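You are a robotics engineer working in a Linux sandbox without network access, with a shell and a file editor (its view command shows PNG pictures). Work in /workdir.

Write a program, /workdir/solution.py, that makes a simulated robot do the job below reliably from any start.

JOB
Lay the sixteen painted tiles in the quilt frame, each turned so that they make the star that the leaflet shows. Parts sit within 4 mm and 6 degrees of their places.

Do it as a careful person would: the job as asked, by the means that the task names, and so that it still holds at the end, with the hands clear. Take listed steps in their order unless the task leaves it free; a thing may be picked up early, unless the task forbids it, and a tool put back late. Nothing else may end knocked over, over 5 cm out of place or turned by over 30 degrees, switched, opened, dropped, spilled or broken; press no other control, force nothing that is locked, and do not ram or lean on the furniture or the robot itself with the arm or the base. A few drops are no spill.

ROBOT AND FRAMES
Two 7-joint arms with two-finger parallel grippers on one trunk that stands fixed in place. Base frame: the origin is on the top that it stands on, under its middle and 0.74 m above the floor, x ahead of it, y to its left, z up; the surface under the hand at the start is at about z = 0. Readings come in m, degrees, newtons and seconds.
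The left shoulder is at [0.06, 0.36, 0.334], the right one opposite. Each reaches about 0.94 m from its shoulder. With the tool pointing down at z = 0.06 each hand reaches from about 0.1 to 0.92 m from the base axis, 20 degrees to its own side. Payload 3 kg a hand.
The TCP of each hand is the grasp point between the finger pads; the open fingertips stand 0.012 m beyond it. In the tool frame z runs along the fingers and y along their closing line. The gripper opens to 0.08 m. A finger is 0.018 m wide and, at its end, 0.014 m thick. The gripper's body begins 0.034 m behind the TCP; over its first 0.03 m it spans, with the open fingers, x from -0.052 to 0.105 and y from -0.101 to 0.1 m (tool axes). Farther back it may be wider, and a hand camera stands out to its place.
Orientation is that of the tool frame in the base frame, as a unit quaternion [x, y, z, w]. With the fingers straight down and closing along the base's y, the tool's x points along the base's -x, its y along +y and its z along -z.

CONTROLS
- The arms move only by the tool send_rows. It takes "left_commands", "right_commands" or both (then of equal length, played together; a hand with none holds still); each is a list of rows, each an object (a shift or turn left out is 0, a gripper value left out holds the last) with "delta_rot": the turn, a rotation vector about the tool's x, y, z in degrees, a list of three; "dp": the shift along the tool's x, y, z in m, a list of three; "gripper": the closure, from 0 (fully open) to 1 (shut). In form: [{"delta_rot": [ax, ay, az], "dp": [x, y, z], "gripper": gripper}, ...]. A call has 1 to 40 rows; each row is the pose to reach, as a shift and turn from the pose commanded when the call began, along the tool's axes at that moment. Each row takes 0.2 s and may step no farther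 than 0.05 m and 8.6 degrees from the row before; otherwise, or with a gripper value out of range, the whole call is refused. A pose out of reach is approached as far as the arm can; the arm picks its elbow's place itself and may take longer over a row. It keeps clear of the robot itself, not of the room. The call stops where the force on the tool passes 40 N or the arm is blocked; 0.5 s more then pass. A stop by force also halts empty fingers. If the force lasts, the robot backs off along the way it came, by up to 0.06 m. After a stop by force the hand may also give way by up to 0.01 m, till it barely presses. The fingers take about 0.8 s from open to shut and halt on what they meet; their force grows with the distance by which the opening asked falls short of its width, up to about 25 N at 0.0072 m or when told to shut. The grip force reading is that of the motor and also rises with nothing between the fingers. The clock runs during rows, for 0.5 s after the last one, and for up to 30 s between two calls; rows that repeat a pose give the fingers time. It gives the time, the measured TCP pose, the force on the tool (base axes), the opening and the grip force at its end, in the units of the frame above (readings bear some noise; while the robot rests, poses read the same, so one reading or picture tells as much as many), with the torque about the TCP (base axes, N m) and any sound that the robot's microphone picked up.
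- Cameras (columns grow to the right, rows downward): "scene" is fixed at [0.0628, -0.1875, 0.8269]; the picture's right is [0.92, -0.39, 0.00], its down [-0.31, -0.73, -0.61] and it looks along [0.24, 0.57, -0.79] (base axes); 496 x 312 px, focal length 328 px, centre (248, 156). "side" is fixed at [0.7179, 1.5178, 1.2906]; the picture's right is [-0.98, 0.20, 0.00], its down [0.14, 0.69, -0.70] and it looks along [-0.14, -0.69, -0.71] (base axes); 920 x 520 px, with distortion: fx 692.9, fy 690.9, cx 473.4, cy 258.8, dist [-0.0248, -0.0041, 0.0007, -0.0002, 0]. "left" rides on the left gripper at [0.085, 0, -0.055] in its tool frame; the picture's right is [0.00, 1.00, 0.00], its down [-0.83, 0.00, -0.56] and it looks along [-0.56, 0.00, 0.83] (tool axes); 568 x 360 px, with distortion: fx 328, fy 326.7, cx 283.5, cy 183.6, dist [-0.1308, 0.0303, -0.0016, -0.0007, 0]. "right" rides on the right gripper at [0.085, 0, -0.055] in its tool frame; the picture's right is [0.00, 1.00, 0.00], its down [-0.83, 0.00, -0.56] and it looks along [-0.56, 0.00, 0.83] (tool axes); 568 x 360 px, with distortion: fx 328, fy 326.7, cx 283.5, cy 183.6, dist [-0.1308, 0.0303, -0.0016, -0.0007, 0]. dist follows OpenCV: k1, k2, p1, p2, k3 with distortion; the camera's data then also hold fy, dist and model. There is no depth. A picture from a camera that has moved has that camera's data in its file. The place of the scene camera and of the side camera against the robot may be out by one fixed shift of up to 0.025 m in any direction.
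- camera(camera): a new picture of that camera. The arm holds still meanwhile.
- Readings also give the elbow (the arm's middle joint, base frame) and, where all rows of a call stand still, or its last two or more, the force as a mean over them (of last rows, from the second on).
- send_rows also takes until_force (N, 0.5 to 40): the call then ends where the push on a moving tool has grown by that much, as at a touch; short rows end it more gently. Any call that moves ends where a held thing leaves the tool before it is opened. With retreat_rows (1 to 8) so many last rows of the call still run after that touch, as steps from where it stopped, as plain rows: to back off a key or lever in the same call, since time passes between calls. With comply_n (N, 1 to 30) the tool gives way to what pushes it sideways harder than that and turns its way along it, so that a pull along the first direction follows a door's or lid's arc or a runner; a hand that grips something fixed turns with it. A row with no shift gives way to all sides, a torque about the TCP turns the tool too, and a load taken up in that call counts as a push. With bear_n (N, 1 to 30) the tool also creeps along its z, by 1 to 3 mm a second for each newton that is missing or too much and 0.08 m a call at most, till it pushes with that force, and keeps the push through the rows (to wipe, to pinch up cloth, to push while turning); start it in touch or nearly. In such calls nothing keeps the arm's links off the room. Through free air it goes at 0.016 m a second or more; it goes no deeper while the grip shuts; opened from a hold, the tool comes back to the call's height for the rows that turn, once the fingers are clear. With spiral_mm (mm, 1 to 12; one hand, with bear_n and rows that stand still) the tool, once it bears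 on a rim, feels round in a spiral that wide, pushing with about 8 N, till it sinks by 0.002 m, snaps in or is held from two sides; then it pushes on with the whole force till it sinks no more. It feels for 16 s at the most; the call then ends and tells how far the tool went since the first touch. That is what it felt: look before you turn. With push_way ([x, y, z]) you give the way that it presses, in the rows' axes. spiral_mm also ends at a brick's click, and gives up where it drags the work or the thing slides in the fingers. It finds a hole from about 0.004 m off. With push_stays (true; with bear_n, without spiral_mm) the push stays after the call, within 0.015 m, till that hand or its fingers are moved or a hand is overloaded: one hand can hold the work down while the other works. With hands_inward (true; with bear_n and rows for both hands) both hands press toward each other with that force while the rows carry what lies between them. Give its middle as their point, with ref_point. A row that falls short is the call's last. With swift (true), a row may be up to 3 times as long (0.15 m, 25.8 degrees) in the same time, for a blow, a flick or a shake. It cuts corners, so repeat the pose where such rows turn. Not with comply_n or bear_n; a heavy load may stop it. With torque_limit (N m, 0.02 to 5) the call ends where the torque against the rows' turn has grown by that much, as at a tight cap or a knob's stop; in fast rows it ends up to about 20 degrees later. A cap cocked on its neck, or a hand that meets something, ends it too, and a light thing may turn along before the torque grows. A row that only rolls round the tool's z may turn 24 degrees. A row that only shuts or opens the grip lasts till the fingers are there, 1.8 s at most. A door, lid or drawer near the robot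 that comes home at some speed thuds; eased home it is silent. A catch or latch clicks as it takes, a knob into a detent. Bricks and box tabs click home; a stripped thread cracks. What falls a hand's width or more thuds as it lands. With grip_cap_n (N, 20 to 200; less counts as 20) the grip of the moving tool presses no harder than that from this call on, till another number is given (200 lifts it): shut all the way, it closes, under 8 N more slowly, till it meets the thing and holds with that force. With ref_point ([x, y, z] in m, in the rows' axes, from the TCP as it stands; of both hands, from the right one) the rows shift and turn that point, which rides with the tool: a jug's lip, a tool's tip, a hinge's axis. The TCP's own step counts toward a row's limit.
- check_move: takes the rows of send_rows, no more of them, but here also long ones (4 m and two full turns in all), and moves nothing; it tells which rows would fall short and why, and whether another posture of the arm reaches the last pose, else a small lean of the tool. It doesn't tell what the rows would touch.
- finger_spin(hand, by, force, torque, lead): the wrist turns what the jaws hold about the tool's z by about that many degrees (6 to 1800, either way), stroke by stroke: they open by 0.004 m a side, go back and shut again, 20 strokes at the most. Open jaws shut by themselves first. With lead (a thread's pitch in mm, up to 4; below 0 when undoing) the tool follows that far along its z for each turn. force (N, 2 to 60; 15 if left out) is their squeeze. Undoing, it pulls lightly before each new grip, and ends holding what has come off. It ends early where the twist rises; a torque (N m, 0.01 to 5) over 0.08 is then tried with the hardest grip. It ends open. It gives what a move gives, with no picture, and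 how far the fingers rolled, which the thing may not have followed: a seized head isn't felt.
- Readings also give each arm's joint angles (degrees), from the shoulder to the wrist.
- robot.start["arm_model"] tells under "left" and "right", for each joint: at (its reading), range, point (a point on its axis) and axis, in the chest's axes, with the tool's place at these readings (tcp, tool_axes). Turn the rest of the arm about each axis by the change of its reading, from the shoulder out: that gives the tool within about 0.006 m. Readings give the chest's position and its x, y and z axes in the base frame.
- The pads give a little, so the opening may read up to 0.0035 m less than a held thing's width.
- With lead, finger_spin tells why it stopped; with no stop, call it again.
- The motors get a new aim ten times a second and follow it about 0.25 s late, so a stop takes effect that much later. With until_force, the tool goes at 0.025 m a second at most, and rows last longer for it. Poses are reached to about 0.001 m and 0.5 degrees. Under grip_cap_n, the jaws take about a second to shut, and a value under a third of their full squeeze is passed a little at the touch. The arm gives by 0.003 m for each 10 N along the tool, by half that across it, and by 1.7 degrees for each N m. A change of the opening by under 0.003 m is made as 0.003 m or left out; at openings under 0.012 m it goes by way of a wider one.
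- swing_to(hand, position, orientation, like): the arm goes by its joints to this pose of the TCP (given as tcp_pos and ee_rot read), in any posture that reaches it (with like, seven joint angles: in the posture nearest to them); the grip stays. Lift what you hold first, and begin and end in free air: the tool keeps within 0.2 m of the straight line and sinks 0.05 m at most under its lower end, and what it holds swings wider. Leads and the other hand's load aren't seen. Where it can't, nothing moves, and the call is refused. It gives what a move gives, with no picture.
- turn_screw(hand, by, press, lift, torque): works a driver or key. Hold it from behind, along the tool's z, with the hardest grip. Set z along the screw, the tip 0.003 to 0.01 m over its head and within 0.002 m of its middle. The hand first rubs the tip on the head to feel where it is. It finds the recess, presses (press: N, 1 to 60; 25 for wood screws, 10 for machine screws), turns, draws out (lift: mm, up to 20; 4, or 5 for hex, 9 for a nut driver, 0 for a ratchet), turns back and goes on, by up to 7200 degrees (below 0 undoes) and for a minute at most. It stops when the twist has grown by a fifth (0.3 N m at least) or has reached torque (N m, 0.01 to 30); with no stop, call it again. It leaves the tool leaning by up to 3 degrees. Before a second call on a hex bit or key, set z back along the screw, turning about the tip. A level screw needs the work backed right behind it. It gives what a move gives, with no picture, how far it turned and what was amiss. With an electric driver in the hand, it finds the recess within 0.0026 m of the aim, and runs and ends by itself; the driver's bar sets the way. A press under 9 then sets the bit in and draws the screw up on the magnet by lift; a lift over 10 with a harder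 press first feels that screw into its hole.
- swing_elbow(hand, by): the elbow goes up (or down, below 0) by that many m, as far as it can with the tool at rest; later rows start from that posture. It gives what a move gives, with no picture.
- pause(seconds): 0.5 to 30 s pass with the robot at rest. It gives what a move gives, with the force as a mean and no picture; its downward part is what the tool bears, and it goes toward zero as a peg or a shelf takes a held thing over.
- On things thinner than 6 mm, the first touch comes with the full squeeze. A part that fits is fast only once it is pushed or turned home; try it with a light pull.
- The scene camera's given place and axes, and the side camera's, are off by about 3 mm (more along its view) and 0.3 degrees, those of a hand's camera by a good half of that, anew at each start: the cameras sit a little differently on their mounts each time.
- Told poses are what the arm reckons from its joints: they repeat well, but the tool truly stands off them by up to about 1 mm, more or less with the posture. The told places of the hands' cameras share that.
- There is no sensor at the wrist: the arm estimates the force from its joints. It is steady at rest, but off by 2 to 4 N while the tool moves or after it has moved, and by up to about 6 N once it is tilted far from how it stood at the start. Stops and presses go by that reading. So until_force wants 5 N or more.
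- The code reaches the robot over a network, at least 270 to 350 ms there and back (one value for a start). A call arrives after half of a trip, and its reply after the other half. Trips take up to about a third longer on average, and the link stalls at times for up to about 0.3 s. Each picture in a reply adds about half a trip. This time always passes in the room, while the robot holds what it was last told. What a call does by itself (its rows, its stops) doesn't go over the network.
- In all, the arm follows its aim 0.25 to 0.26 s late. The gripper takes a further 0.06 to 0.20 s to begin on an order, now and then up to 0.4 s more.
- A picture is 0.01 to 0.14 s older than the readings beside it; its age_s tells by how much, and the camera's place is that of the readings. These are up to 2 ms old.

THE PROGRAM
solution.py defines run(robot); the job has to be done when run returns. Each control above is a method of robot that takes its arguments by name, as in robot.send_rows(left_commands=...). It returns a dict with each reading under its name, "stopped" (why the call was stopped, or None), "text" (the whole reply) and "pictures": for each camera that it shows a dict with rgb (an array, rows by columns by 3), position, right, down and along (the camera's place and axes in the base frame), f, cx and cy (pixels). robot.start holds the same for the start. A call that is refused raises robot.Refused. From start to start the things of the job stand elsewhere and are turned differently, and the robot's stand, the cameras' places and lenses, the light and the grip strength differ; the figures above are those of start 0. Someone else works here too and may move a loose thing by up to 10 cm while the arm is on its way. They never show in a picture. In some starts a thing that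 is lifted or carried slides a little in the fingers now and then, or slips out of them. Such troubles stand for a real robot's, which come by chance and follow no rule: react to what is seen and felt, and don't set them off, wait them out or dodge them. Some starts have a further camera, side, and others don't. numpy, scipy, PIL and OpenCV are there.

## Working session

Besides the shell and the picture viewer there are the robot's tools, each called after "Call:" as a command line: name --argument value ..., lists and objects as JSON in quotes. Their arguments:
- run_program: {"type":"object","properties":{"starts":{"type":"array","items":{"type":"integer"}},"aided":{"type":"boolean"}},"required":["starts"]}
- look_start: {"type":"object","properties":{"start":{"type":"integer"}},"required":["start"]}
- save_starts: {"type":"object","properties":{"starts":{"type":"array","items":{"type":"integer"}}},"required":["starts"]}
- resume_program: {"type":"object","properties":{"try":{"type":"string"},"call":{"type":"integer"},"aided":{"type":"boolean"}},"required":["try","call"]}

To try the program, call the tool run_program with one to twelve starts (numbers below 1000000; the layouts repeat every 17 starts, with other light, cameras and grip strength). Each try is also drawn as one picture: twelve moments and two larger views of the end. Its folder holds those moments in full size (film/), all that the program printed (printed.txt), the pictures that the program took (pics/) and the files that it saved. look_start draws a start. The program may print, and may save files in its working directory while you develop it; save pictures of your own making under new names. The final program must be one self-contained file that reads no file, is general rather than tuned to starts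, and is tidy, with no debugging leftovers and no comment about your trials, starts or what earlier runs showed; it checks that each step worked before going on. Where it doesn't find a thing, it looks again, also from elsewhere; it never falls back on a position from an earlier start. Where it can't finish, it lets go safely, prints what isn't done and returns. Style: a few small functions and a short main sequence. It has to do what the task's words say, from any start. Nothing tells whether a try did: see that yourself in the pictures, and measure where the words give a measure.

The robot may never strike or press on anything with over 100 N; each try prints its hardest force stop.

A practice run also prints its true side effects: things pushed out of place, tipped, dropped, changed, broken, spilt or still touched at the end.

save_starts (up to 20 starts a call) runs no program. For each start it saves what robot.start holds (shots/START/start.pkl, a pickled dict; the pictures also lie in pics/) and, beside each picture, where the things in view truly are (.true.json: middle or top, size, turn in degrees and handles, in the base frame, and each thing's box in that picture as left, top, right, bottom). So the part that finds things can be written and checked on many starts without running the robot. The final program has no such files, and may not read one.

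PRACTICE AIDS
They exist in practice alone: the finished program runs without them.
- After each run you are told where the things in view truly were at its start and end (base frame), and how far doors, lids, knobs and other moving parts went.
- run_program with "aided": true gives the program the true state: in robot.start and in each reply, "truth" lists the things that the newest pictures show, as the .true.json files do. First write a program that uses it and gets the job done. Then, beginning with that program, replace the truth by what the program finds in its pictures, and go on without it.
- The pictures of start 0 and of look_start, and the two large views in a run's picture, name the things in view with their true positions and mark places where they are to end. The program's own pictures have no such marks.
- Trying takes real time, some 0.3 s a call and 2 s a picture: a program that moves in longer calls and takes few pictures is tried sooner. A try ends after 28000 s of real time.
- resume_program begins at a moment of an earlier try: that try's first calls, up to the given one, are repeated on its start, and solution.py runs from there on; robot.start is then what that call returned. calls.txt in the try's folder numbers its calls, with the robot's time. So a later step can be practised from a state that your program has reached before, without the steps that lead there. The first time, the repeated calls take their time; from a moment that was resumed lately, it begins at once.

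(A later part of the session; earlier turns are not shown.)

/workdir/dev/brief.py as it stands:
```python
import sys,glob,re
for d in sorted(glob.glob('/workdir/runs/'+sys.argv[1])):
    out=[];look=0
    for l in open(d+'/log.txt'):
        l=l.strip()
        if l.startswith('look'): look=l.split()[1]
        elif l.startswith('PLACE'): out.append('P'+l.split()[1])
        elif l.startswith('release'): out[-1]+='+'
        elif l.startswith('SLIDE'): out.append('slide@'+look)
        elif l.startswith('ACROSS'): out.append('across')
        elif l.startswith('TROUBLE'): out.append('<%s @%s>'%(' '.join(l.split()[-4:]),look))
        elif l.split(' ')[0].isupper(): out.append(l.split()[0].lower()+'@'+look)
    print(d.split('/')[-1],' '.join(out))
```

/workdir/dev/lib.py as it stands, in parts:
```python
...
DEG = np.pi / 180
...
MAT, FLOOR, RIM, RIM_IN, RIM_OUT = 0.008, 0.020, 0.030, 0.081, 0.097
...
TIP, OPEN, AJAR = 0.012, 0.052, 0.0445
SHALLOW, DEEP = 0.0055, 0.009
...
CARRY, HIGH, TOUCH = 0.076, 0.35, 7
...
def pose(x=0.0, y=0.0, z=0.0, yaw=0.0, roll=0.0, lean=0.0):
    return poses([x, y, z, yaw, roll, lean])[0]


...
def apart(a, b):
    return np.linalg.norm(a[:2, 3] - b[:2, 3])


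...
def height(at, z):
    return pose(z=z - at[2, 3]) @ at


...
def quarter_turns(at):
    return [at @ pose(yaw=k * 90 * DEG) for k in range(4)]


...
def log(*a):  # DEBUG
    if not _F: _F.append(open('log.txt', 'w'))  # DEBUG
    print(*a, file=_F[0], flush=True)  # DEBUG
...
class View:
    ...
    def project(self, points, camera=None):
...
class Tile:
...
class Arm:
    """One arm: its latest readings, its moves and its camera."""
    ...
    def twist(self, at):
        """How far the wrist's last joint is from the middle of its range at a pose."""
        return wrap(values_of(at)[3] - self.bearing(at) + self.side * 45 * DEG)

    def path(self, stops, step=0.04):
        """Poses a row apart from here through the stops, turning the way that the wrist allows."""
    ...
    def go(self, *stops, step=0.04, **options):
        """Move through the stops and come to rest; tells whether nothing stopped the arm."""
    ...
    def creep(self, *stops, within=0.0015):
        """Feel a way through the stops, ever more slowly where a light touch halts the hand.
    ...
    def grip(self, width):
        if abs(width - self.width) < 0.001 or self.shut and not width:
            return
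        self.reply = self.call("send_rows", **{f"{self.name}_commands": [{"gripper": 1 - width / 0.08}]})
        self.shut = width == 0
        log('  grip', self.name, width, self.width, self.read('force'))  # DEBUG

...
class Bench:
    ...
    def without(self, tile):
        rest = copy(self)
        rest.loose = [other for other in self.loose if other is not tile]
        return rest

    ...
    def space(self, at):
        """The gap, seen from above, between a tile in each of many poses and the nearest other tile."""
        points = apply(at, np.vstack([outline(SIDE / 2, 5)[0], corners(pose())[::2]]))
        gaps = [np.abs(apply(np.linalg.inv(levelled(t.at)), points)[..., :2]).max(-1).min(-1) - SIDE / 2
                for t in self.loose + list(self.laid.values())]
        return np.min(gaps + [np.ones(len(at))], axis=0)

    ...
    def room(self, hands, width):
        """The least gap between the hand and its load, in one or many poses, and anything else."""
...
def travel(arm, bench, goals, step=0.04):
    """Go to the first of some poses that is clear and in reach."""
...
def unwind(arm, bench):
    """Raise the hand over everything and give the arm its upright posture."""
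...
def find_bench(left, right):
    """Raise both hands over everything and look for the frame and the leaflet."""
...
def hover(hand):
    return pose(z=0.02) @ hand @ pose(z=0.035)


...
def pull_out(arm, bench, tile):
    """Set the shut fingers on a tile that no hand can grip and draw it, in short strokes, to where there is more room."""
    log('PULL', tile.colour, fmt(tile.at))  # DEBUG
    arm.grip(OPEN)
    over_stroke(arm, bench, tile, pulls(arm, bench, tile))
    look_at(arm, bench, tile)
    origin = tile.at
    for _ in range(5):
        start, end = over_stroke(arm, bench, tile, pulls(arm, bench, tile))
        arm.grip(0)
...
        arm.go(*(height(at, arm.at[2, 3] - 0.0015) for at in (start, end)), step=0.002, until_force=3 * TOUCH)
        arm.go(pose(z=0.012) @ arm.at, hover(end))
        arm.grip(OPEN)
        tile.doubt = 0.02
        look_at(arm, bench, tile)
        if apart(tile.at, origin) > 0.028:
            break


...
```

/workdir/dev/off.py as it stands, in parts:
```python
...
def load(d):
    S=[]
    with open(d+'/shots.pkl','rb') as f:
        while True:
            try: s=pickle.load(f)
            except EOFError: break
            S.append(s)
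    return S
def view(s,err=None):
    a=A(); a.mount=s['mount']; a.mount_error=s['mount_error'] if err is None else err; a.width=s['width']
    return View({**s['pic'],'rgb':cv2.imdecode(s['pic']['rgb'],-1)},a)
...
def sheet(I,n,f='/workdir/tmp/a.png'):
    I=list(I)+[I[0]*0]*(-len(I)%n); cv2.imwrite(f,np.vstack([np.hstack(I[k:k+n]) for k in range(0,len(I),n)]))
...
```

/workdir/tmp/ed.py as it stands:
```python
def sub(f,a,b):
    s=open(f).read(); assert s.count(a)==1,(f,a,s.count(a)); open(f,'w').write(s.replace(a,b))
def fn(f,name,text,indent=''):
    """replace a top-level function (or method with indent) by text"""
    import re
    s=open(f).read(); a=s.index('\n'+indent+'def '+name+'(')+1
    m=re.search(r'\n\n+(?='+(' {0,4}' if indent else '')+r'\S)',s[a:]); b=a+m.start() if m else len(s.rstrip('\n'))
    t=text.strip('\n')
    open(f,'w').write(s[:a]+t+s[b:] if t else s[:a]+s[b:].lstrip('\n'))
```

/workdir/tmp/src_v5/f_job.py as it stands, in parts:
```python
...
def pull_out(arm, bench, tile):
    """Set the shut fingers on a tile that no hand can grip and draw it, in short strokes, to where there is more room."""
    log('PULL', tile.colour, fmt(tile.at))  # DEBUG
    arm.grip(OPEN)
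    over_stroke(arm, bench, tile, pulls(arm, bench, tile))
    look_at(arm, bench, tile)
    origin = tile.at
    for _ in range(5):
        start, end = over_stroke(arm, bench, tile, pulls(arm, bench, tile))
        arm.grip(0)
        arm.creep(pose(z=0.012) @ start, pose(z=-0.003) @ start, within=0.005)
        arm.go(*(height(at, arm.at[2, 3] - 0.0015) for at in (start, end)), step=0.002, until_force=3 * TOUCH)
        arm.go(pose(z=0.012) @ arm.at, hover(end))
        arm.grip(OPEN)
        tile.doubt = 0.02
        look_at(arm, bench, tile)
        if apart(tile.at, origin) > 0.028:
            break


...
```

```bash
cd /workdir; python3 - <<'E'
import sys; sys.path.insert(0,'tmp')
from ed import *
sub('src/f_job.py','''        arm.creep(pose(z=0.012) @ start, pose(z=-0.003) @ start, within=0.005)
''','''        arm.creep(pose(z=0.012) @ start, pose(z=0.003) @ start)
        arm.go(pose(z=-0.003) @ start, step=0.0005, until_force=TOUCH)
''')
E
sh dev/mk.sh; cp dev/lib.py solution.py; python3 -c "import solution"
```

```text
(no output)
```

Call:
run_program --starts '[34,35,37,38,39,40,42,43,45,46,27,31]' --aided true

```text
start 34: the program ran to its end; ended at 1182 s after 682 calls; force stops 0; side effects: none; picture: runs/021_start34/film.png
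truly, at the start (base frame, m): quilt tile middle [0.639, 0.378, 0.016], turned 84.0 degrees; quilt tile middle [0.109, 0.208, 0.016], turned 12.0 degrees; quilt tile middle [0.228, 0.016, 0.016], turned 20.0 degrees; quilt tile middle [0.152, 0.091, 0.016], turned 38.0 degrees; quilt tile middle [0.584, 0.464, 0.016], turned 148.0 degrees; quilt tile middle [0.328, 0.238, 0.016], turned -63.0 degrees; quilt tile middle [0.573, 0.592, 0.016], turned -101.0 degrees; quilt tile middle [0.756, 0.445, 0.016], turned 149.0 degrees; quilt tile middle [0.179, 0.162, 0.016], turned 61.0 degrees; quilt tile middle [0.612, 0.534, 0.016], turned 158.0 degrees; quilt tile middle [0.337, 0.012, 0.014], turned 172.0 degrees; quilt tile middle [0.385, 0.502, 0.015], turned -151.0 degrees; quilt tile middle [0.419, 0.141, 0.016], turned -59.0 degrees; quilt tile middle [0.674, 0.589, 0.016], turned 173.0 degrees; quilt tile middle [0.591, 0.686, 0.016], turned -25.0 degrees; quilt tile middle [0.283, 0.378, 0.016], turned -50.0 degrees
truly, at the end (base frame, m): quilt tile middle [0.442, 0.252, 0.028], turned 45.0 degrees; quilt tile middle [0.385, 0.366, 0.028], turned -135.0 degrees; quilt tile middle [0.385, 0.309, 0.028], turned 44.0 degrees; quilt tile middle [0.441, 0.423, 0.028], turned 135.0 degrees; quilt tile middle [0.498, 0.309, 0.028], turned 45.0 degrees; quilt tile middle [0.47, 0.337, 0.028], turned 45.0 degrees; quilt tile middle [0.442, 0.309, 0.028], turned -45.0 degrees; quilt tile middle [0.469, 0.395, 0.028], turned 135.0 degrees; quilt tile middle [0.413, 0.394, 0.028], turned -45.0 degrees; quilt tile middle [0.442, 0.366, 0.028], turned 135.0 degrees; quilt tile middle [0.414, 0.337, 0.028], turned -135.0 degrees; quilt tile middle [0.47, 0.28, 0.028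], turned 135.0 degrees; quilt tile middle [0.526, 0.338, 0.028], turned -45.0 degrees; quilt tile middle [0.498, 0.367, 0.028], turned -135.0 degrees; quilt tile middle [0.413, 0.28, 0.028], turned -45.0 degrees; quilt tile middle [0.355, 0.338, 0.028], turned 44.0 degrees
The star is laid.

start 35: the program ran to its end; ended at 1107 s after 610 calls; force stops 0; side effects: none; picture: runs/021_start35/film.png
truly, at the start (base frame, m): quilt tile middle [0.595, 0.269, 0.016], turned -133.0 degrees; quilt tile middle [0.211, 0.218, 0.016], turned -132.0 degrees; quilt tile middle [0.232, -0.079, 0.016], turned 144.0 degrees; quilt tile middle [0.249, 0.047, 0.016], turned -175.0 degrees; quilt tile middle [0.651, 0.303, 0.016], turned 9.0 degrees; quilt tile middle [0.289, 0.115, 0.016], turned 49.0 degrees; quilt tile middle [0.536, 0.598, 0.013], turned 103.0 degrees; quilt tile middle [0.634, 0.436, 0.016], turned 100.0 degrees; quilt tile middle [0.112, 0.03, 0.016], turned 174.0 degrees; quilt tile middle [0.612, 0.367, 0.016], turned 60.0 degrees; quilt tile middle [0.18, -0.037, 0.016], turned 31.0 degrees; quilt tile middle [0.573, 0.52, 0.016], turned -8.0 degrees; quilt tile middle [0.33, 0.004, 0.016], turned 143.0 degrees; quilt tile middle [0.712, 0.401, 0.016], turned -144.0 degrees; quilt tile middle [0.252, 0.388, 0.008], turned -159.0 degrees; quilt tile middle [0.13, 0.165, 0.016], turned -158.0 degrees
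truly, at the end (base frame, m): quilt tile middle [0.491, 0.232, 0.028], turned -135.0 degrees; quilt tile middle [0.377, 0.289, 0.028], turned -45.0 degrees; quilt tile middle [0.434, 0.288, 0.028], turned 135.0 degrees; quilt tile middle [0.406, 0.146, 0.028], turned -136.0 degrees; quilt tile middle [0.463, 0.203, 0.028], turned 45.0 degrees; quilt tile middle [0.406, 0.259, 0.028], turned 135.0 degrees; quilt tile middle [0.378, 0.231, 0.028], turned -135.0 degrees; quilt tile middle [0.435, 0.175, 0.028], turned 135.0 degrees; quilt tile middle [0.349, 0.202, 0.028], turned 44.0 degrees; quilt tile middle [0.435, 0.232, 0.028], turned 45.0 degrees; quilt tile middle [0.407, 0.203, 0.028], turned -45.0 degrees; quilt tile middle [0.378, 0.174, 0.028], turned -46.0 degrees; quilt tile middle [0.406, 0.316, 0.028], turned 135.0 degrees; quilt tile middle [0.463, 0.26, 0.028], turned -135.0 degrees; quilt tile middle [0.349, 0.26, 0.028], turned -135.0 degrees; quilt tile middle [0.32, 0.232, 0.028], turned -45.0 degrees
The star is laid.

start 37: the program ran to its end; ended at 1249 s after 749 calls; force stops 0; side effects: none; picture: runs/021_start37/film.png
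truly, at the start (base frame, m): quilt tile middle [0.597, 0.297, 0.016], turned 156.0 degrees; quilt tile middle [0.186, 0.234, 0.014], turned -62.0 degrees; quilt tile middle [0.148, -0.048, 0.016], turned 104.0 degrees; quilt tile middle [0.213, 0.086, 0.016], turned 96.0 degrees; quilt tile middle [0.522, 0.348, 0.016], turned -135.0 degrees; quilt tile middle [0.272, 0.121, 0.016], turned 39.0 degrees; quilt tile middle [0.573, 0.539, 0.016], turned 133.0 degrees; quilt tile middle [0.721, 0.431, 0.016], turned 21.0 degrees; quilt tile middle [0.108, 0.083, 0.016], turned 48.0 degrees; quilt tile middle [0.663, 0.324, 0.016], turned -110.0 degrees; quilt tile middle [0.321, -0.071, 0.015], turned -120.0 degrees; quilt tile middle [0.4, 0.452, 0.014], turned -2.0 degrees; quilt tile middle [0.319, 0.039, 0.016], turned -117.0 degrees; quilt tile middle [0.68, 0.501, 0.015], turned 9.0 degrees; quilt tile middle [0.339, 0.583, 0.008], turned -72.0 degrees; quilt tile middle [0.06, 0.194, 0.008], turned -1.0 degrees
truly, at the end (base frame, m): quilt tile middle [0.492, 0.231, 0.028], turned 135.0 degrees; quilt tile middle [0.35, 0.259, 0.028], turned -135.0 degrees; quilt tile middle [0.435, 0.289, 0.028], turned 135.0 degrees; quilt tile middle [0.406, 0.146, 0.028], turned 135.0 degrees; quilt tile middle [0.435, 0.174, 0.028], turned 135.0 degrees; quilt tile middle [0.435, 0.231, 0.028], turned 45.0 degrees; quilt tile middle [0.407, 0.26, 0.028], turned 135.0 degrees; quilt tile middle [0.349, 0.202, 0.028], turned 45.0 degrees; quilt tile middle [0.377, 0.289, 0.028], turned -45.0 degrees; quilt tile middle [0.407, 0.203, 0.028], turned -45.0 degrees; quilt tile middle [0.378, 0.231, 0.028], turned -135.0 degrees; quilt tile middle [0.463, 0.203, 0.028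], turned 45.0 degrees; quilt tile middle [0.406, 0.317, 0.028], turned -135.0 degrees; quilt tile middle [0.378, 0.174, 0.028], turned -45.0 degrees; quilt tile middle [0.464, 0.259, 0.028], turned -135.0 degrees; quilt tile middle [0.321, 0.231, 0.028], turned 136.0 degrees
The star is laid.

start 38: the program ran to its end; ended at 1080 s after 620 calls; force stops 0; side effects: none; picture: runs/021_start38/film.png
truly, at the start (base frame, m): quilt tile middle [0.651, 0.29, 0.016], turned 38.0 degrees; quilt tile middle [0.124, 0.076, 0.016], turned 28.0 degrees; quilt tile middle [0.182, -0.094, 0.014], turned -131.0 degrees; quilt tile middle [0.233, 0.059, 0.016], turned -41.0 degrees; quilt tile middle [0.535, 0.349, 0.016], turned -29.0 degrees; quilt tile middle [0.289, 0.115, 0.016], turned 49.0 degrees; quilt tile middle [0.566, 0.491, 0.016], turned 175.0 degrees; quilt tile middle [0.665, 0.365, 0.016], turned 68.0 degrees; quilt tile middle [0.087, 0.167, 0.008], turned 36.0 degrees; quilt tile middle [0.577, 0.403, 0.016], turned 43.0 degrees; quilt tile middle [0.25, -0.018, 0.016], turned 75.0 degrees; quilt tile middle [0.454, 0.404, 0.016], turned 84.0 degrees; quilt tile middle [0.33, 0.027, 0.016], turned -12.0 degrees; quilt tile middle [0.66, 0.48, 0.016], turned -91.0 degrees; quilt tile middle [0.334, 0.423, 0.008], turned -124.0 degrees; quilt tile middle [0.163, 0.223, 0.013], turned 97.0 degrees
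truly, at the end (base frame, m): quilt tile middle [0.407, 0.145, 0.028], turned 45.0 degrees; quilt tile middle [0.435, 0.288, 0.028], turned 135.0 degrees; quilt tile middle [0.379, 0.174, 0.028], turned -45.0 degrees; quilt tile middle [0.492, 0.231, 0.028], turned 45.0 degrees; quilt tile middle [0.464, 0.26, 0.028], turned -135.0 degrees; quilt tile middle [0.435, 0.231, 0.028], turned 45.0 degrees; quilt tile middle [0.379, 0.231, 0.028], turned -136.0 degrees; quilt tile middle [0.436, 0.174, 0.028], turned 135.0 degrees; quilt tile middle [0.35, 0.26, 0.028], turned -135.0 degrees; quilt tile middle [0.407, 0.203, 0.028], turned -45.0 degrees; quilt tile middle [0.407, 0.259, 0.028], turned 135.0 degrees; quilt tile middle [0.464, 0.203, 0.028], turned 45.0 degrees; quilt tile middle [0.406, 0.317, 0.028], turned -45.0 degrees; quilt tile middle [0.379, 0.288, 0.028], turned -45.0 degrees; quilt tile middle [0.35, 0.202, 0.028], turned 44.0 degrees; quilt tile middle [0.32, 0.232, 0.028], turned -135.0 degrees
The star is laid.

start 39: the program ran to its end; ended at 1052 s after 638 calls; force stops 0; side effects: none; picture: runs/021_start39/film.png
truly, at the start (base frame, m): quilt tile middle [0.701, 0.343, 0.016], turned 129.0 degrees; quilt tile middle [0.115, 0.16, 0.015], turned -86.0 degrees; quilt tile middle [0.38, 0.007, 0.016], turned 161.0 degrees; quilt tile middle [0.313, 0.057, 0.016], turned 51.0 degrees; quilt tile middle [0.578, 0.438, 0.016], turned -55.0 degrees; quilt tile middle [0.394, 0.182, 0.016], turned -132.0 degrees; quilt tile middle [0.672, 0.6, 0.016], turned 23.0 degrees; quilt tile middle [0.802, 0.44, 0.016], turned 122.0 degrees; quilt tile middle [0.218, 0.249, 0.016], turned -143.0 degrees; quilt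 tile middle [0.661, 0.445, 0.016], turned 161.0 degrees; quilt tile middle [0.196, 0.07, 0.016], turned 35.0 degrees; quilt tile middle [0.502, 0.548, 0.015], turned 124.0 degrees; quilt tile middle [0.426, 0.127, 0.016], turned -63.0 degrees; quilt tile middle [0.752, 0.504, 0.016], turned 23.0 degrees; quilt tile middle [0.627, 0.687, 0.013], turned -155.0 degrees; quilt tile middle [0.279, 0.393, 0.008], turned 60.0 degrees
truly, at the end (base frame, m): quilt tile middle [0.479, 0.218, 0.028], turned 134.0 degrees; quilt tile middle [0.422, 0.332, 0.028], turned -135.0 degrees; quilt tile middle [0.421, 0.274, 0.028], turned 45.0 degrees; quilt tile middle [0.478, 0.389, 0.028], turned 135.0 degrees; quilt tile middle [0.507, 0.246, 0.028], turned 135.0 degrees; quilt tile middle [0.508, 0.303, 0.028], turned 45.0 degrees; quilt tile middle [0.479, 0.275, 0.028], turned -45.0 degrees; quilt tile middle [0.45, 0.246, 0.028], turned -46.0 degrees; quilt tile middle [0.449, 0.361, 0.028], turned -45.0 degrees; quilt tile middle [0.478, 0.333, 0.028], turned 135.0 degrees; quilt tile middle [0.451, 0.303, 0.028], turned -135.0 degrees; quilt tile middle [0.536, 0.275, 0.028], turned 45.0 degrees; quilt tile middle [0.563, 0.304, 0.028], turned -45.0 degrees; quilt tile middle [0.535, 0.333, 0.028], turned -135.0 degrees; quilt tile middle [0.507, 0.361, 0.028], turned 135.0 degrees; quilt tile middle [0.392, 0.304, 0.028], turned 135.0 degrees
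The star is laid.

start 40: the program ran to its end; ended at 1545 s after 900 calls; force stops 0; side effects: none; picture: runs/021_start40/film.png
truly, at the start (base frame, m): quilt tile middle [0.58, 0.27, 0.016], turned 157.0 degrees; quilt tile middle [0.274, 0.33, 0.013], turned 145.0 degrees; quilt tile middle [0.288, -0.055, 0.016], turned 94.0 degrees; quilt tile middle [0.211, 0.107, 0.016], turned -43.0 degrees; quilt tile middle [0.522, 0.348, 0.016], turned -135.0 degrees; quilt tile middle [0.289, 0.115, 0.016], turned 49.0 degrees; quilt tile middle [0.612, 0.583, 0.013], turned 66.0 degrees; quilt tile middle [0.702, 0.353, 0.016], turned -103.0 degrees; quilt tile middle [0.106, 0.15, 0.015], turned 115.0 degrees; quilt tile middle [0.6, 0.392, 0.016], turned 54.0 degrees; quilt tile middle [0.165, -0.012, 0.016], turned -46.0 degrees; quilt tile middle [0.237, 0.268, 0.016], turned 45.0 degrees; quilt tile middle [0.351, 0.031, 0.016], turned -53.0 degrees; quilt tile middle [0.675, 0.486, 0.016], turned -98.0 degrees; quilt tile middle [0.464, 0.406, 0.016], turned 39.0 degrees; quilt tile middle [0.112, 0.024, 0.016], turned -106.0 degrees
truly, at the end (base frame, m): quilt tile middle [0.491, 0.231, 0.028], turned 135.0 degrees; quilt tile middle [0.376, 0.288, 0.028], turned -45.0 degrees; quilt tile middle [0.434, 0.288, 0.028], turned 136.0 degrees; quilt tile middle [0.405, 0.317, 0.028], turned 46.0 degrees; quilt tile middle [0.434, 0.174, 0.028], turned -135.0 degrees; quilt tile middle [0.435, 0.231, 0.028], turned 45.0 degrees; quilt tile middle [0.377, 0.231, 0.028], turned -135.0 degrees; quilt tile middle [0.463, 0.26, 0.028], turned -135.0 degrees; quilt tile middle [0.348, 0.26, 0.028], turned -135.0 degrees; quilt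 tile middle [0.407, 0.203, 0.028], turned -45.0 degrees; quilt tile middle [0.405, 0.259, 0.028], turned 136.0 degrees; quilt tile middle [0.349, 0.201, 0.028], turned 45.0 degrees; quilt tile middle [0.406, 0.145, 0.028], turned -45.0 degrees; quilt tile middle [0.378, 0.174, 0.028], turned -45.0 degrees; quilt tile middle [0.462, 0.202, 0.028], turned 45.0 degrees; quilt tile middle [0.319, 0.231, 0.028], turned 45.0 degrees
The star is laid.

start 42: the program ran to its end; ended at 1117 s after 684 calls; force stops 0; side effects: none; picture: runs/021_start42/film.png
truly, at the start (base frame, m): quilt tile middle [0.667, 0.405, 0.016], turned 136.0 degrees; quilt tile middle [0.194, 0.28, 0.008], turned 139.0 degrees; quilt tile middle [0.267, -0.006, 0.016], turned -145.0 degrees; quilt tile middle [0.39, 0.018, 0.016], turned 167.0 degrees; quilt tile middle [0.561, 0.407, 0.016], turned -34.0 degrees; quilt tile middle [0.345, 0.208, 0.016], turned 91.0 degrees; quilt tile middle [0.539, 0.526, 0.016], turned -160.0 degrees; quilt tile middle [0.757, 0.469, 0.016], turned -114.0 degrees; quilt tile middle [0.354, 0.406, 0.014], turned 117.0 degrees; quilt tile middle [0.648, 0.474, 0.016], turned 43.0 degrees; quilt tile middle [0.299, 0.134, 0.016], turned 58.0 degrees; quilt tile middle [0.523, 0.664, 0.008], turned 38.0 degrees; quilt tile middle [0.433, 0.121, 0.016], turned 73.0 degrees; quilt tile middle [0.713, 0.569, 0.016], turned -131.0 degrees; quilt tile middle [0.433, 0.487, 0.014], turned 9.0 degrees; quilt tile middle [0.185, 0.17, 0.016], turned 139.0 degrees
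truly, at the end (base frame, m): quilt tile middle [0.562, 0.302, 0.028], turned 135.0 degrees; quilt tile middle [0.419, 0.331, 0.028], turned -135.0 degrees; quilt tile middle [0.447, 0.359, 0.028], turned -45.0 degrees; quilt tile middle [0.476, 0.387, 0.028], turned 135.0 degrees; quilt tile middle [0.534, 0.274, 0.028], turned 45.0 degrees; quilt tile middle [0.505, 0.302, 0.028], turned 45.0 degrees; quilt tile middle [0.477, 0.33, 0.028], turned 135.0 degrees; quilt tile middle [0.505, 0.245, 0.028], turned 135.0 degrees; quilt tile middle [0.505, 0.359, 0.028], turned 135.0 degrees; quilt tile middle [0.477, 0.273, 0.028], turned -45.0 degrees; quilt tile middle [0.448, 0.302, 0.028], turned -136.0 degrees; quilt tile middle [0.42, 0.273, 0.028], turned 44.0 degrees; quilt tile middle [0.476, 0.216, 0.028], turned 44.0 degrees; quilt tile middle [0.533, 0.33, 0.028], turned -135.0 degrees; quilt tile middle [0.448, 0.245, 0.028], turned -46.0 degrees; quilt tile middle [0.391, 0.302, 0.028], turned -135.0 degrees
The star is laid.

start 43: the program ran to its end; ended at 1062 s after 613 calls; force stops 0; side effects: none; picture: runs/021_start43/film.png
truly, at the start (base frame, m): quilt tile middle [0.61, 0.264, 0.016], turned 20.0 degrees; quilt tile middle [0.231, 0.173, 0.016], turned -43.0 degrees; quilt tile middle [0.269, -0.074, 0.016], turned 70.0 degrees; quilt tile middle [0.233, 0.059, 0.016], turned -41.0 degrees; quilt tile middle [0.5, 0.353, 0.016], turned -41.0 degrees; quilt tile middle [0.289, 0.136, 0.016], turned -128.0 degrees; quilt tile middle [0.409, 0.445, 0.016], turned 69.0 degrees; quilt tile middle [0.657, 0.312, 0.016], turned -102.0 degrees; quilt tile middle [0.151, 0.207, 0.013], turned -54.0 degrees; quilt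 tile middle [0.564, 0.416, 0.016], turned 7.0 degrees; quilt tile middle [0.111, 0.015, 0.016], turned -171.0 degrees; quilt tile middle [0.575, 0.545, 0.016], turned -176.0 degrees; quilt tile middle [0.546, 0.313, 0.016], turned -63.0 degrees; quilt tile middle [0.674, 0.524, 0.013], turned 91.0 degrees; quilt tile middle [0.272, 0.32, 0.014], turned 113.0 degrees; quilt tile middle [0.222, 0.267, 0.015], turned 122.0 degrees
truly, at the end (base frame, m): quilt tile middle [0.405, 0.146, 0.028], turned 45.0 degrees; quilt tile middle [0.348, 0.202, 0.028], turned 45.0 degrees; quilt tile middle [0.434, 0.174, 0.028], turned 135.0 degrees; quilt tile middle [0.405, 0.317, 0.028], turned 45.0 degrees; quilt tile middle [0.462, 0.202, 0.028], turned 45.0 degrees; quilt tile middle [0.405, 0.203, 0.028], turned -46.0 degrees; quilt tile middle [0.434, 0.231, 0.028], turned 45.0 degrees; quilt tile middle [0.434, 0.287, 0.028], turned 135.0 degrees; quilt tile middle [0.348, 0.259, 0.028], turned -135.0 degrees; quilt tile middle [0.405, 0.259, 0.028], turned 135.0 degrees; quilt tile middle [0.377, 0.231, 0.028], turned -136.0 degrees; quilt tile middle [0.463, 0.259, 0.028], turned -135.0 degrees; quilt tile middle [0.491, 0.231, 0.028], turned -45.0 degrees; quilt tile middle [0.377, 0.174, 0.028], turned -45.0 degrees; quilt tile middle [0.377, 0.288, 0.028], turned -45.0 degrees; quilt tile middle [0.32, 0.23, 0.028], turned 135.0 degrees
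The star is laid.

start 45: the program ran to its end; ended at 1244 s after 771 calls; force stops 0; side effects: none; picture: runs/021_start45/film.png
truly, at the start (base frame, m): quilt tile middle [0.544, 0.325, 0.016], turned 135.0 degrees; quilt tile middle [0.239, 0.435, 0.008], turned -138.0 degrees; quilt tile middle [0.141, -0.048, 0.015], turned 75.0 degrees; quilt tile middle [0.144, 0.049, 0.016], turned 159.0 degrees; quilt tile middle [0.497, 0.387, 0.016], turned 96.0 degrees; quilt tile middle [0.284, 0.093, 0.016], turned -137.0 degrees; quilt tile middle [0.513, 0.584, 0.016], turned 158.0 degrees; quilt tile middle [0.658, 0.35, 0.016], turned 91.0 degrees; quilt tile middle [0.129, 0.204, 0.016], turned -147.0 degrees; quilt tile middle [0.68, 0.432, 0.016], turned -67.0 degrees; quilt tile middle [0.235, -0.016, 0.016], turned -80.0 degrees; quilt tile middle [0.374, 0.478, 0.016], turned -116.0 degrees; quilt tile middle [0.52, 0.224, 0.016], turned 135.0 degrees; quilt tile middle [0.57, 0.503, 0.016], turned 68.0 degrees; quilt tile middle [0.478, 0.481, 0.016], turned 162.0 degrees; quilt tile middle [0.161, 0.267, 0.016], turned 107.0 degrees
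truly, at the end (base frame, m): quilt tile middle [0.456, 0.267, 0.028], turned 135.0 degrees; quilt tile middle [0.343, 0.324, 0.028], turned -45.0 degrees; quilt tile middle [0.314, 0.237, 0.028], turned 45.0 degrees; quilt tile middle [0.371, 0.181, 0.028], turned -135.0 degrees; quilt tile middle [0.428, 0.238, 0.028], turned 44.0 degrees; quilt tile middle [0.4, 0.267, 0.028], turned 44.0 degrees; quilt tile middle [0.371, 0.295, 0.028], turned 135.0 degrees; quilt tile middle [0.4, 0.324, 0.028], turned 135.0 degrees; quilt tile middle [0.314, 0.296, 0.028], turned -135.0 degrees; quilt tile middle [0.371, 0.238, 0.028], turned -45.0 degrees; quilt tile middle [0.343, 0.267, 0.028], turned -136.0 degrees; quilt tile middle [0.428, 0.295, 0.028], turned -135.0 degrees; quilt tile middle [0.371, 0.353, 0.028], turned -135.0 degrees; quilt tile middle [0.342, 0.209, 0.028], turned -45.0 degrees; quilt tile middle [0.399, 0.209, 0.028], turned 135.0 degrees; quilt tile middle [0.286, 0.268, 0.028], turned 45.0 degrees
The star is laid.

start 46: the program ran to its end; ended at 1034 s after 593 calls; force stops 0; side effects: none; picture: runs/021_start46/film.png
truly, at the start (base frame, m): quilt tile middle [0.387, 0.191, 0.016], turned 115.0 degrees; quilt tile middle [0.404, 0.432, 0.016], turned 175.0 degrees; quilt tile middle [0.35, 0.036, 0.016], turned 180.0 degrees; quilt tile middle [0.205, 0.016, 0.013], turned -143.0 degrees; quilt tile middle [0.617, 0.477, 0.016], turned 53.0 degrees; quilt tile middle [0.329, 0.152, 0.016], turned -132.0 degrees; quilt tile middle [0.53, 0.592, 0.013], turned -91.0 degrees; quilt tile middle [0.771, 0.364, 0.013], turned 169.0 degrees; quilt tile middle [0.257, 0.397, 0.008], turned 51.0 degrees;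 quilt tile middle [0.724, 0.57, 0.016], turned 138.0 degrees; quilt tile middle [0.281, 0.007, 0.016], turned 118.0 degrees; quilt tile middle [0.654, 0.592, 0.016], turned -163.0 degrees; quilt tile middle [0.417, 0.127, 0.016], turned 130.0 degrees; quilt tile middle [0.759, 0.508, 0.016], turned 8.0 degrees; quilt tile middle [0.471, 0.53, 0.013], turned -115.0 degrees; quilt tile middle [0.17, 0.218, 0.014], turned -139.0 degrees
truly, at the end (base frame, m): quilt tile middle [0.476, 0.217, 0.028], turned -136.0 degrees; quilt tile middle [0.534, 0.273, 0.028], turned 44.0 degrees; quilt tile middle [0.419, 0.273, 0.028], turned 45.0 degrees; quilt tile middle [0.476, 0.387, 0.028], turned -45.0 degrees; quilt tile middle [0.533, 0.331, 0.028], turned -135.0 degrees; quilt tile middle [0.505, 0.302, 0.028], turned 44.0 degrees; quilt tile middle [0.476, 0.273, 0.028], turned -46.0 degrees; quilt tile middle [0.448, 0.358, 0.028], turned -44.0 degrees; quilt tile middle [0.419, 0.33, 0.028], turned -135.0 degrees; quilt tile middle [0.477, 0.33, 0.028], turned 134.0 degrees; quilt tile middle [0.448, 0.302, 0.028], turned -136.0 degrees; quilt tile middle [0.505, 0.359, 0.028], turned 135.0 degrees; quilt tile middle [0.562, 0.302, 0.028], turned 135.0 degrees; quilt tile middle [0.448, 0.245, 0.028], turned -45.0 degrees; quilt tile middle [0.505, 0.245, 0.028], turned 134.0 degrees; quilt tile middle [0.389, 0.302, 0.028], turned -45.0 degrees
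The star is laid.

start 27: the program ran to its end; ended at 1065 s after 606 calls; force stops 0; side effects: none; picture: runs/021_start27/film.png
truly, at the start (base frame, m): quilt tile middle [0.58, 0.29, 0.016], turned 135.0 degrees; quilt tile middle [0.199, 0.228, 0.016], turned 100.0 degrees; quilt tile middle [0.295, -0.073, 0.016], turned -81.0 degrees; quilt tile middle [0.14, 0.03, 0.016], turned 107.0 degrees; quilt tile middle [0.522, 0.348, 0.016], turned -135.0 degrees; quilt tile middle [0.289, 0.115, 0.016], turned 49.0 degrees; quilt tile middle [0.573, 0.593, 0.016], turned -37.0 degrees; quilt tile middle [0.573, 0.409, 0.016], turned 3.0 degrees; quilt tile middle [0.263, 0.391, 0.008], turned 121.0 degrees; quilt tile middle [0.701, 0.443, 0.016], turned -122.0 degrees; quilt tile middle [0.165, -0.035, 0.016], turned 132.0 degrees; quilt tile middle [0.493, 0.491, 0.016], turned 10.0 degrees; quilt tile middle [0.338, 0.024, 0.016], turned 124.0 degrees; quilt tile middle [0.637, 0.496, 0.016], turned 13.0 degrees; quilt tile middle [0.333, 0.467, 0.008], turned -14.0 degrees; quilt tile middle [0.126, 0.174, 0.014], turned -116.0 degrees
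truly, at the end (base frame, m): quilt tile middle [0.491, 0.232, 0.028], turned 135.0 degrees; quilt tile middle [0.349, 0.259, 0.028], turned -135.0 degrees; quilt tile middle [0.349, 0.203, 0.028], turned 44.0 degrees; quilt tile middle [0.405, 0.317, 0.028], turned -135.0 degrees; quilt tile middle [0.435, 0.175, 0.028], turned 134.0 degrees; quilt tile middle [0.434, 0.231, 0.028], turned 46.0 degrees; quilt tile middle [0.406, 0.202, 0.028], turned -46.0 degrees; quilt tile middle [0.463, 0.203, 0.028], turned 45.0 degrees; quilt tile middle [0.377, 0.288, 0.028], turned -45.0 degrees; quilt tile middle [0.378, 0.231, 0.028], turned -136.0 degrees; quilt tile middle [0.406, 0.26, 0.028], turned 135.0 degrees; quilt tile middle [0.377, 0.174, 0.028], turned -45.0 degrees; quilt tile middle [0.406, 0.146, 0.028], turned 135.0 degrees; quilt tile middle [0.434, 0.289, 0.028], turned 135.0 degrees; quilt tile middle [0.462, 0.26, 0.028], turned -134.0 degrees; quilt tile middle [0.319, 0.231, 0.028], turned -45.0 degrees
The star is laid.

start 31: the program ran to its end; ended at 1214 s after 681 calls; force stops 0; side effects: none; picture: runs/021_start31/film.png
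truly, at the start (base frame, m): quilt tile middle [0.587, 0.27, 0.016], turned -137.0 degrees; quilt tile middle [0.205, 0.256, 0.014], turned -38.0 degrees; quilt tile middle [0.23, -0.098, 0.016], turned -131.0 degrees; quilt tile middle [0.27, 0.003, 0.016], turned 11.0 degrees; quilt tile middle [0.511, 0.327, 0.016], turned -167.0 degrees; quilt tile middle [0.289, 0.115, 0.016], turned 49.0 degrees; quilt tile middle [0.29, 0.384, 0.008], turned -177.0 degrees; quilt tile middle [0.615, 0.399, 0.016], turned -51.0 degrees; quilt tile middle [0.13, 0.044, 0.016], turned 11.0 degrees; quilt tile middle [0.701, 0.296, 0.013], turned -123.0 degrees; quilt tile middle [0.173, -0.05, 0.016], turned -76.0 degrees; quilt tile middle [0.435, 0.397, 0.016], turned -165.0 degrees; quilt tile middle [0.383, 0.036, 0.016], turned 116.0 degrees; quilt tile middle [0.709, 0.484, 0.013], turned 13.0 degrees; quilt tile middle [0.537, 0.531, 0.016], turned -21.0 degrees; quilt tile middle [0.115, 0.175, 0.013], turned 129.0 degrees
truly, at the end (base frame, m): quilt tile middle [0.49, 0.233, 0.028], turned -135.0 degrees; quilt tile middle [0.348, 0.261, 0.028], turned -135.0 degrees; quilt tile middle [0.348, 0.203, 0.028], turned 46.0 degrees; quilt tile middle [0.405, 0.318, 0.028], turned 45.0 degrees; quilt tile middle [0.463, 0.203, 0.028], turned 45.0 degrees; quilt tile middle [0.435, 0.232, 0.028], turned 45.0 degrees; quilt tile middle [0.377, 0.231, 0.028], turned -136.0 degrees; quilt tile middle [0.462, 0.261, 0.028], turned -135.0 degrees; quilt tile middle [0.434, 0.289, 0.028], turned 135.0 degrees; quilt tile middle [0.406, 0.26, 0.028], turned 135.0 degrees; quilt tile middle [0.406, 0.203, 0.028], turned -46.0 degrees; quilt tile middle [0.434, 0.175,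 0.028], turned 134.0 degrees; quilt tile middle [0.405, 0.146, 0.028], turned 135.0 degrees; quilt tile middle [0.377, 0.289, 0.028], turned -45.0 degrees; quilt tile middle [0.377, 0.175, 0.028], turned -45.0 degrees; quilt tile middle [0.32, 0.231, 0.028], turned -44.0 degrees
The star is laid.
```

```bash
cd /workdir; python3 dev/brief.py '021*'
```

```text
021_start27 P0+ P1+ P2+ P3+ P4+ P5+ P6+ P7+ P8+ P9+ P10+ P11 P11+ P12+ P13 <where it was expected @55> P13+ P14 P14+ P15 P15+
021_start31 P0+ P1+ P2+ P3+ P4+ P5+ P6+ P7+ P8+ P9 P9+ P10 P10+ P11+ P12+ P13 <down beside its neighbours @58> settle@61 P14 <did not come up @63> P14 P14+ P15 <did not come up @72> P15+
021_start34 P0+ P1+ P2+ P3 <where it was expected @25> P3+ settle@32 P4+ P5+ P6+ P7+ P8+ P9+ P10 P10+ P11+ P12+ P13 P13+ P14 P14+ P15 P15+
021_start35 P0+ P1+ P2+ P3+ P4+ P5 <where it was expected @29> P5+ P6+ P7+ P8+ P9+ P10+ P11+ P12+ P13 P13+ P14 P14+ P15 P15+
021_start37 P0 <hold of a tile @20> P0+ P1+ P2+ P3+ P4+ P5+ P6+ P7+ P8+ P9+ P10 P10+ P11+ P12+ P13 <where it was expected @65> P13 P13+ P14 P14+ P15 right@78 <did not come up @83> P15+
021_start38 P0+ P1+ P2+ P3+ P4+ P5+ P6+ P7+ P8 P8+ P9+ P10+ P11+ P12+ P13+ P14 P14+ survey@66 P15 P15+
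021_start39 P0+ P1+ P2+ P3+ P4+ P5+ P6+ P7+ P8+ P9+ P10+ P11+ P12+ P13 P13+ P14 P14+ P15 P15+
021_start40 P0+ P1+ P2 <now the measured one @28> P1 <out of the fingers @34> settle@37 P2+ P3+ P4+ P5 <now the measured one @48> P5+ P6+ P7 <now the measured one @58> P7+ P8+ P9 <did not come up @68> P9+ P10+ P11 P11+ P12+ P13 <out of the fingers @86> P13+ P14 right@93 P14+ P15 <did not come up @103> P15 P15 <now the measured one @109> P15+
021_start42 P0 <down beside its neighbours @14> settle@17 P1+ P2 <did not come up @22> P2+ P3+ P4+ P5+ P6+ P7+ P8+ P9+ P10+ P11+ P12+ P13+ P14 right@63 P14+ P15 P15+
021_start43 P0+ P1+ P2+ P3+ P4+ P5+ P6+ P7+ P8 P8+ P9+ P10+ P11+ P12+ P13 P13+ P14 P14+ P15 P15+
021_start45 P0+ P1+ P2+ P3+ P4+ P5+ P6+ P7+ P8+ P9+ P10+ P11 <where it was expected @47> P11 P11+ P12 P12+ P13 P13+ P14 P14+ P15 right@75 P15 right@78+
021_start46 P0+ P1+ P2+ P3+ P4+ P5+ P6+ P7+ P8+ P9+ P10+ P11+ P12 <now the measured one @51> P12+ P13 P13+ P14 P14+ P15 P15+
```

```bash
cd /workdir; cp -r src tmp/src_v6; ls runs/021_start40 | head -20; cd dev; python3 - <<'E'
from off import *
for d in sorted(glob.glob('../runs/021*'))+sorted(glob.glob('../runs/019*')):
    S=load(d); seen=None
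    for k,s in enumerate(S):
        f=[t for t in s['truth'] if 'tile' in t['name'] and t['tilt']>60]
        if f and seen is None: seen=k; print(d,k,s['tag'],{a:f[0][a] for a in f[0] if a!='box'})
E
python3 seg.py '021*t40' 56 62 | cut -c1-140
```

```text
calls.txt
film
film.png
log.txt
pics
printed.txt
shots.pkl
solution.py
../runs/021_start40 35 views_from<look_down {'name': 'quilt tile', 'centre': [0.534, 0.337, 0.016], 'size': [0.04, 0.04, 0.016], 'yaw': -88.0, 'tilt': 180, 'foot_top_z': [0.008, 0.024]}
== 021_start40
look 56 line_up<lay
held (1.4 0.0 -6.7 | 89.5 -0.3 -0.1) was (0.4 -0.2 -6.0 | 90.0 -0.1 -0.1) 1.00
frame low (0.2 0.2 0.4 | -0.1 0.0 0.0) [10  1]
go l 398 201 67.2|-134 -0 -0
go l 398 201 55.2|-134 -0 -0
go l 405 203 55.2|-134 -0 -0
go l 405 203 49.2|-134 -0 -0
release 6 low 6.0 (0.2 -0.1 6.2 | -0.1 0.0 -0.1) [ 0.2 -0.1  6.2]
go l 405 202 65.4|-135 -0 -0
shut 0.0
go l 405 203 48.0|-135 0 0 STOP the force on the tool changed by as mu
go l 405 203 76.0|-135 0 -0
go l 383 252 175.0|-45 6 6
look 57 views_from<frame_views
note 0 shown 9 loose 7 laid
PLACE 7 red (676.1 484.1 22.5 | -98.8 -1.1 -0.5) r 0.628 left 0
go l 676 485 84.0|-99 -1 -0
look 58 look_at<approach
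note 1 shown 9 loose 7 laid
tile red (674.9 485.3 24.8 | -98.3 -0.3 -0.2) 0.0036
go l 675 485 51.3|-98 -0 -0
go l 675 485 31.3|-98 -0 -0
shut 0.0389
go l 675 485 86.4|-98 -0 -0
go l 377 174 76.0|-45 -0 -0 e[90.3 95.8 2.9] STOP the held thing left the tool; the comm
TROUBLE the left arm was stopped: stopped in row 12 (left hand): the held thing left the tool; the commanded pose is now the measured one
go l 467 270 78.9|-62 0 -1
go l 434 332 200.0|-62 0 0
look 59 views_from<look_down
note 3 shown 9 loose 7 laid
go l 522 314 200.0|-142 0 0
look 60 views_from<look_down
note 2 shown 9 loose 7 laid
go l 384 252 175.0|-45 6 6
look 61 views_from<frame_views
note 2 shown 9 loose 7 laid
PLACE 7 red (500.2 308.4 26.8 | -59.6 0.1 0.1) r 0.443 left 0
go l 500 308 88.3|-150 0 0
look 62 look_at<approach
note 1 shown 9 loose 7 laid
tile red (502.2 308.6 24.8 | -60.1 -0.1 0.2) 0.0034
go l 502 309 51.3|-150 -0 0
go l 502 309 31.3|-150 -0 0
shut 0.0389
go l 503 308 86.5|-150 -0 -0
go l 377 174 76.0|-135 -0 -0
```

```bash
cd /workdir/dev; python3 seg.py '021*t40' 27 37 q | grep -v '^note' | cut -c1-140; python3 - <<'E'
from off import *
lib.log=lambda *a:0
S=load('../runs/021_start40'); I=[]
for k,s in enumerate(S):
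    if 'line_up' not in s['tag'] and 'look_at' not in s['tag']: continue
    v=view(s); t=min([t for t in s['truth'] if 'tile' in t['name']],key=lambda t:np.linalg.norm(v.hand[:3,3]-t['centre']))
    i=[u for u in s['truth'] if 'tile' in u['name']].index(t)
    if t['tilt']>90 or k in (22,23,24,25,26):
        c=v.project(np.array([t['centre']]))[0]; im=cv2.getRectSubPix(v.picture['rgb'],(170,150),tuple(map(float,c)))
        im=cv2.resize(np.uint8(255*(im[::-1,::-1,::-1]/255.)**.7),None,fx=2.4,fy=2.4,interpolation=cv2.INTER_CUBIC); cv2.putText(im,'%d tilt %d'%(k,t['tilt']),(4,20),0,.6,(0,255,0),2); I.append(im)
sheet(I[:8],4)
E
```

```text
== 021_start40
look 27 views_from<frame_views
PLACE 2 red (520.0 347.0 25.9 | -134.9 0.0 -0.5) r 0.460 left 0
look 28 look_at<approach
tile red (521.0 347.6 25.1 | -135.0 0.3 0.6) 0.0036
go l 433 174 76.0|-135 0 0 e[13.2 25.4 1.9] STOP the held thing left the tool; the comm
TROUBLE the left arm was stopped: stopped in row 12 (left hand): the held thing left the tool; the commanded pose is now the measured one
look 29 views_from<look_down
look 30 views_from<look_down
look 31 views_from<frame_views
cell 0 0.33 (1.2 4.8 0.0 | -1.1 0.0 0.0)
cell 1 0.31 (0.2 -1.1 0.0 | 0.6 0.0 0.0)
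look 32 views_from<frame_views
cell 1 0.31 (-0.2 -1.2 0.0 | 0.6 0.0 0.0)
PLACE 1 red (456.0 221.4 53.4 | 159.2 1.1 -0.6) r 0.419 left 1
look 33 look_at<approach
tile red (456.4 221.0 52.2 | 159.2 0.3 -0.6) 0.0042
look 34 line_up<lay
held (0.0 0.1 -7.1 | 179.8 -0.6 -0.0) was (-0.4 0.2 -7.1 | 179.8 0.1 -0.2) 0.93
frame low (-0.3 0.3 0.3 | -0.0 0.0 0.0) [6 1]
go l 457 199 55.4|-135 -0 -0 e[0.4 -0.0 3.6] STOP the force on the tool changed by as mu
go l 457 199 55.4|-135 -0 -0 e[0.5 -0.2 3.5] STOP the force on the tool changed by as mu
go l 457 199 55.4|-135 -0 -0 e[0.7 -0.2 3.5] STOP the force on the tool changed by as mu
go l 546 314 76.0|-90 0 0 e[-12.4 -15.5 -0.2] STOP the held thing left the tool; the comm
TROUBLE a tile slipped out of the fingers
look 35 views_from<look_down
look 36 views_from<look_down
look 37 views_from<frame_views
SETTLE 1 red (1.0 -1.6 2.3 | -179.6 0.6 -0.8) 1.7
```

View /workdir/tmp/a.png

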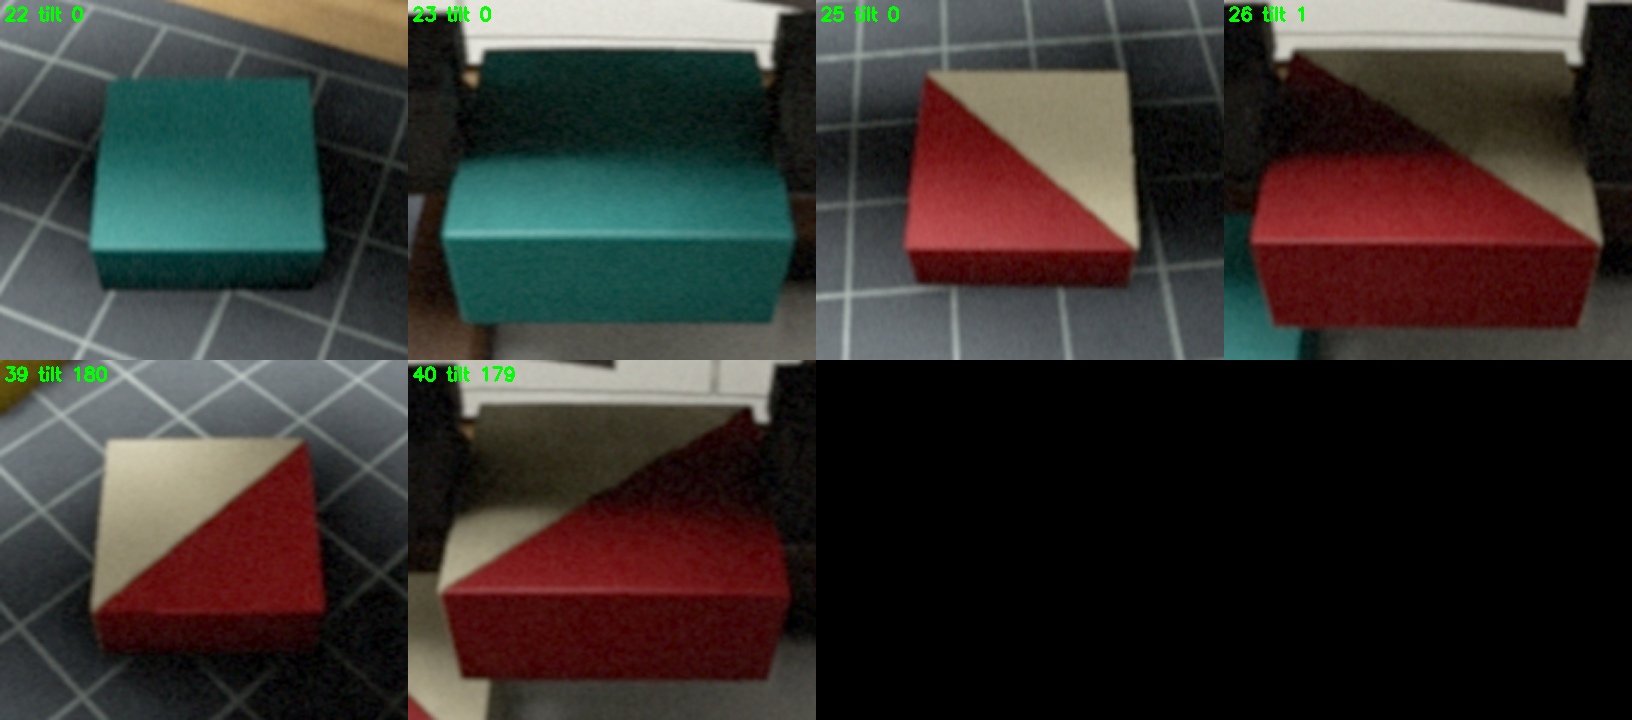

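```bash
cd /workdir; grep -h 'frame low' runs/021*/log.txt | python3 -c "
import sys,re,numpy as np
print(np.bincount([sum(map(int,re.findall(r'\d+',l.split('[')[1]))) for l in sys.stdin]))"
cat > tmp/droph.py <<'E'

def run(robot):
    left, right = Arm(robot, "left"), Arm(robot, "right")
    bench = find_bench(left, right); g = np.random.default_rng()
    def truth():
        return [t for t in left.reply['truth'] if 'tile' in t['name']]
    def see():
        left.reply['truth'] = robot.camera(camera='scene')['truth']
        T = truth(); bench.loose = [Tile('teal', pose(*t['centre'][:2], t['foot_top_z'][1], t['yaw'] * DEG), .003) for t in T]
        return T
    T = see()
    for n in range(75):
        try:
            ok = [k for k, t in enumerate(T) if t['tilt'] % 180 == 0 and .3 < apart(bench.loose[k].at, left.foot) < .72]
            ok.sort(key=lambda k: apart(bench.loose[k].at, bench.frame))
            c = [(k, s @ pose(z=TIP - SHALLOW)) for k in ok for s in sorted(quarter_turns(bench.loose[k].at), key=lambda a: abs(left.twist(a)))[:2]]
            k, hand = next(((k, h) for k, h in c if bench.without(bench.loose[k]).room([h, hover(h)], AJAR + .002) > .001), (None, None))
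            if k is None: break
            left.grip(AJAR + .002); travel(left, bench, [hover(hand)]); left.go(hand, step=.015); left.grip(0); left.go(hover(hand), step=.02)
            bench.loose.pop(k); z = (.080, .069, .060)[n % 3]; off = g.uniform(0, .02)
            spots = [bench.frame @ pose(yaw=g.integers(4) * 90 * DEG) @ pose(RIM_OUT + off, g.uniform(-.085, .085)) for _ in range(60)]
            spots = [s for s in spots if bench.space(np.array([s, s @ pose(.03)])).min() > .012 and apart(s, left.foot) > .29]
            if not spots: break
            travel(left, bench, [pose(*s[:2, 3], z, g.uniform(-90, 0) * DEG) for s in spots], .03)
            held = left.holds; left.grip(OPEN); left.go(height(left.at, .1)); T = see()
            if held: log('D', z, round(off * 1000), T[k]['tilt'], bench_tilt.get(k, 0))
            bench_tilt[k] = T[k]['tilt']
            if left.contorted: unwind(left, bench)
        except Trouble as e:
            log('X', e); left.grip(OPEN); left.go(height(left.at, .1)); T = see()
            for k, t in enumerate(T): bench_tilt[k] = t['tilt']
bench_tilt = {}
E
cat dev/lib.py tmp/droph.py > solution.py
```

```text
[ 0  0  0  0  0  0  4 49 20 22  8 31 19  4  3  5  2  3  6 10  6  1]
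```

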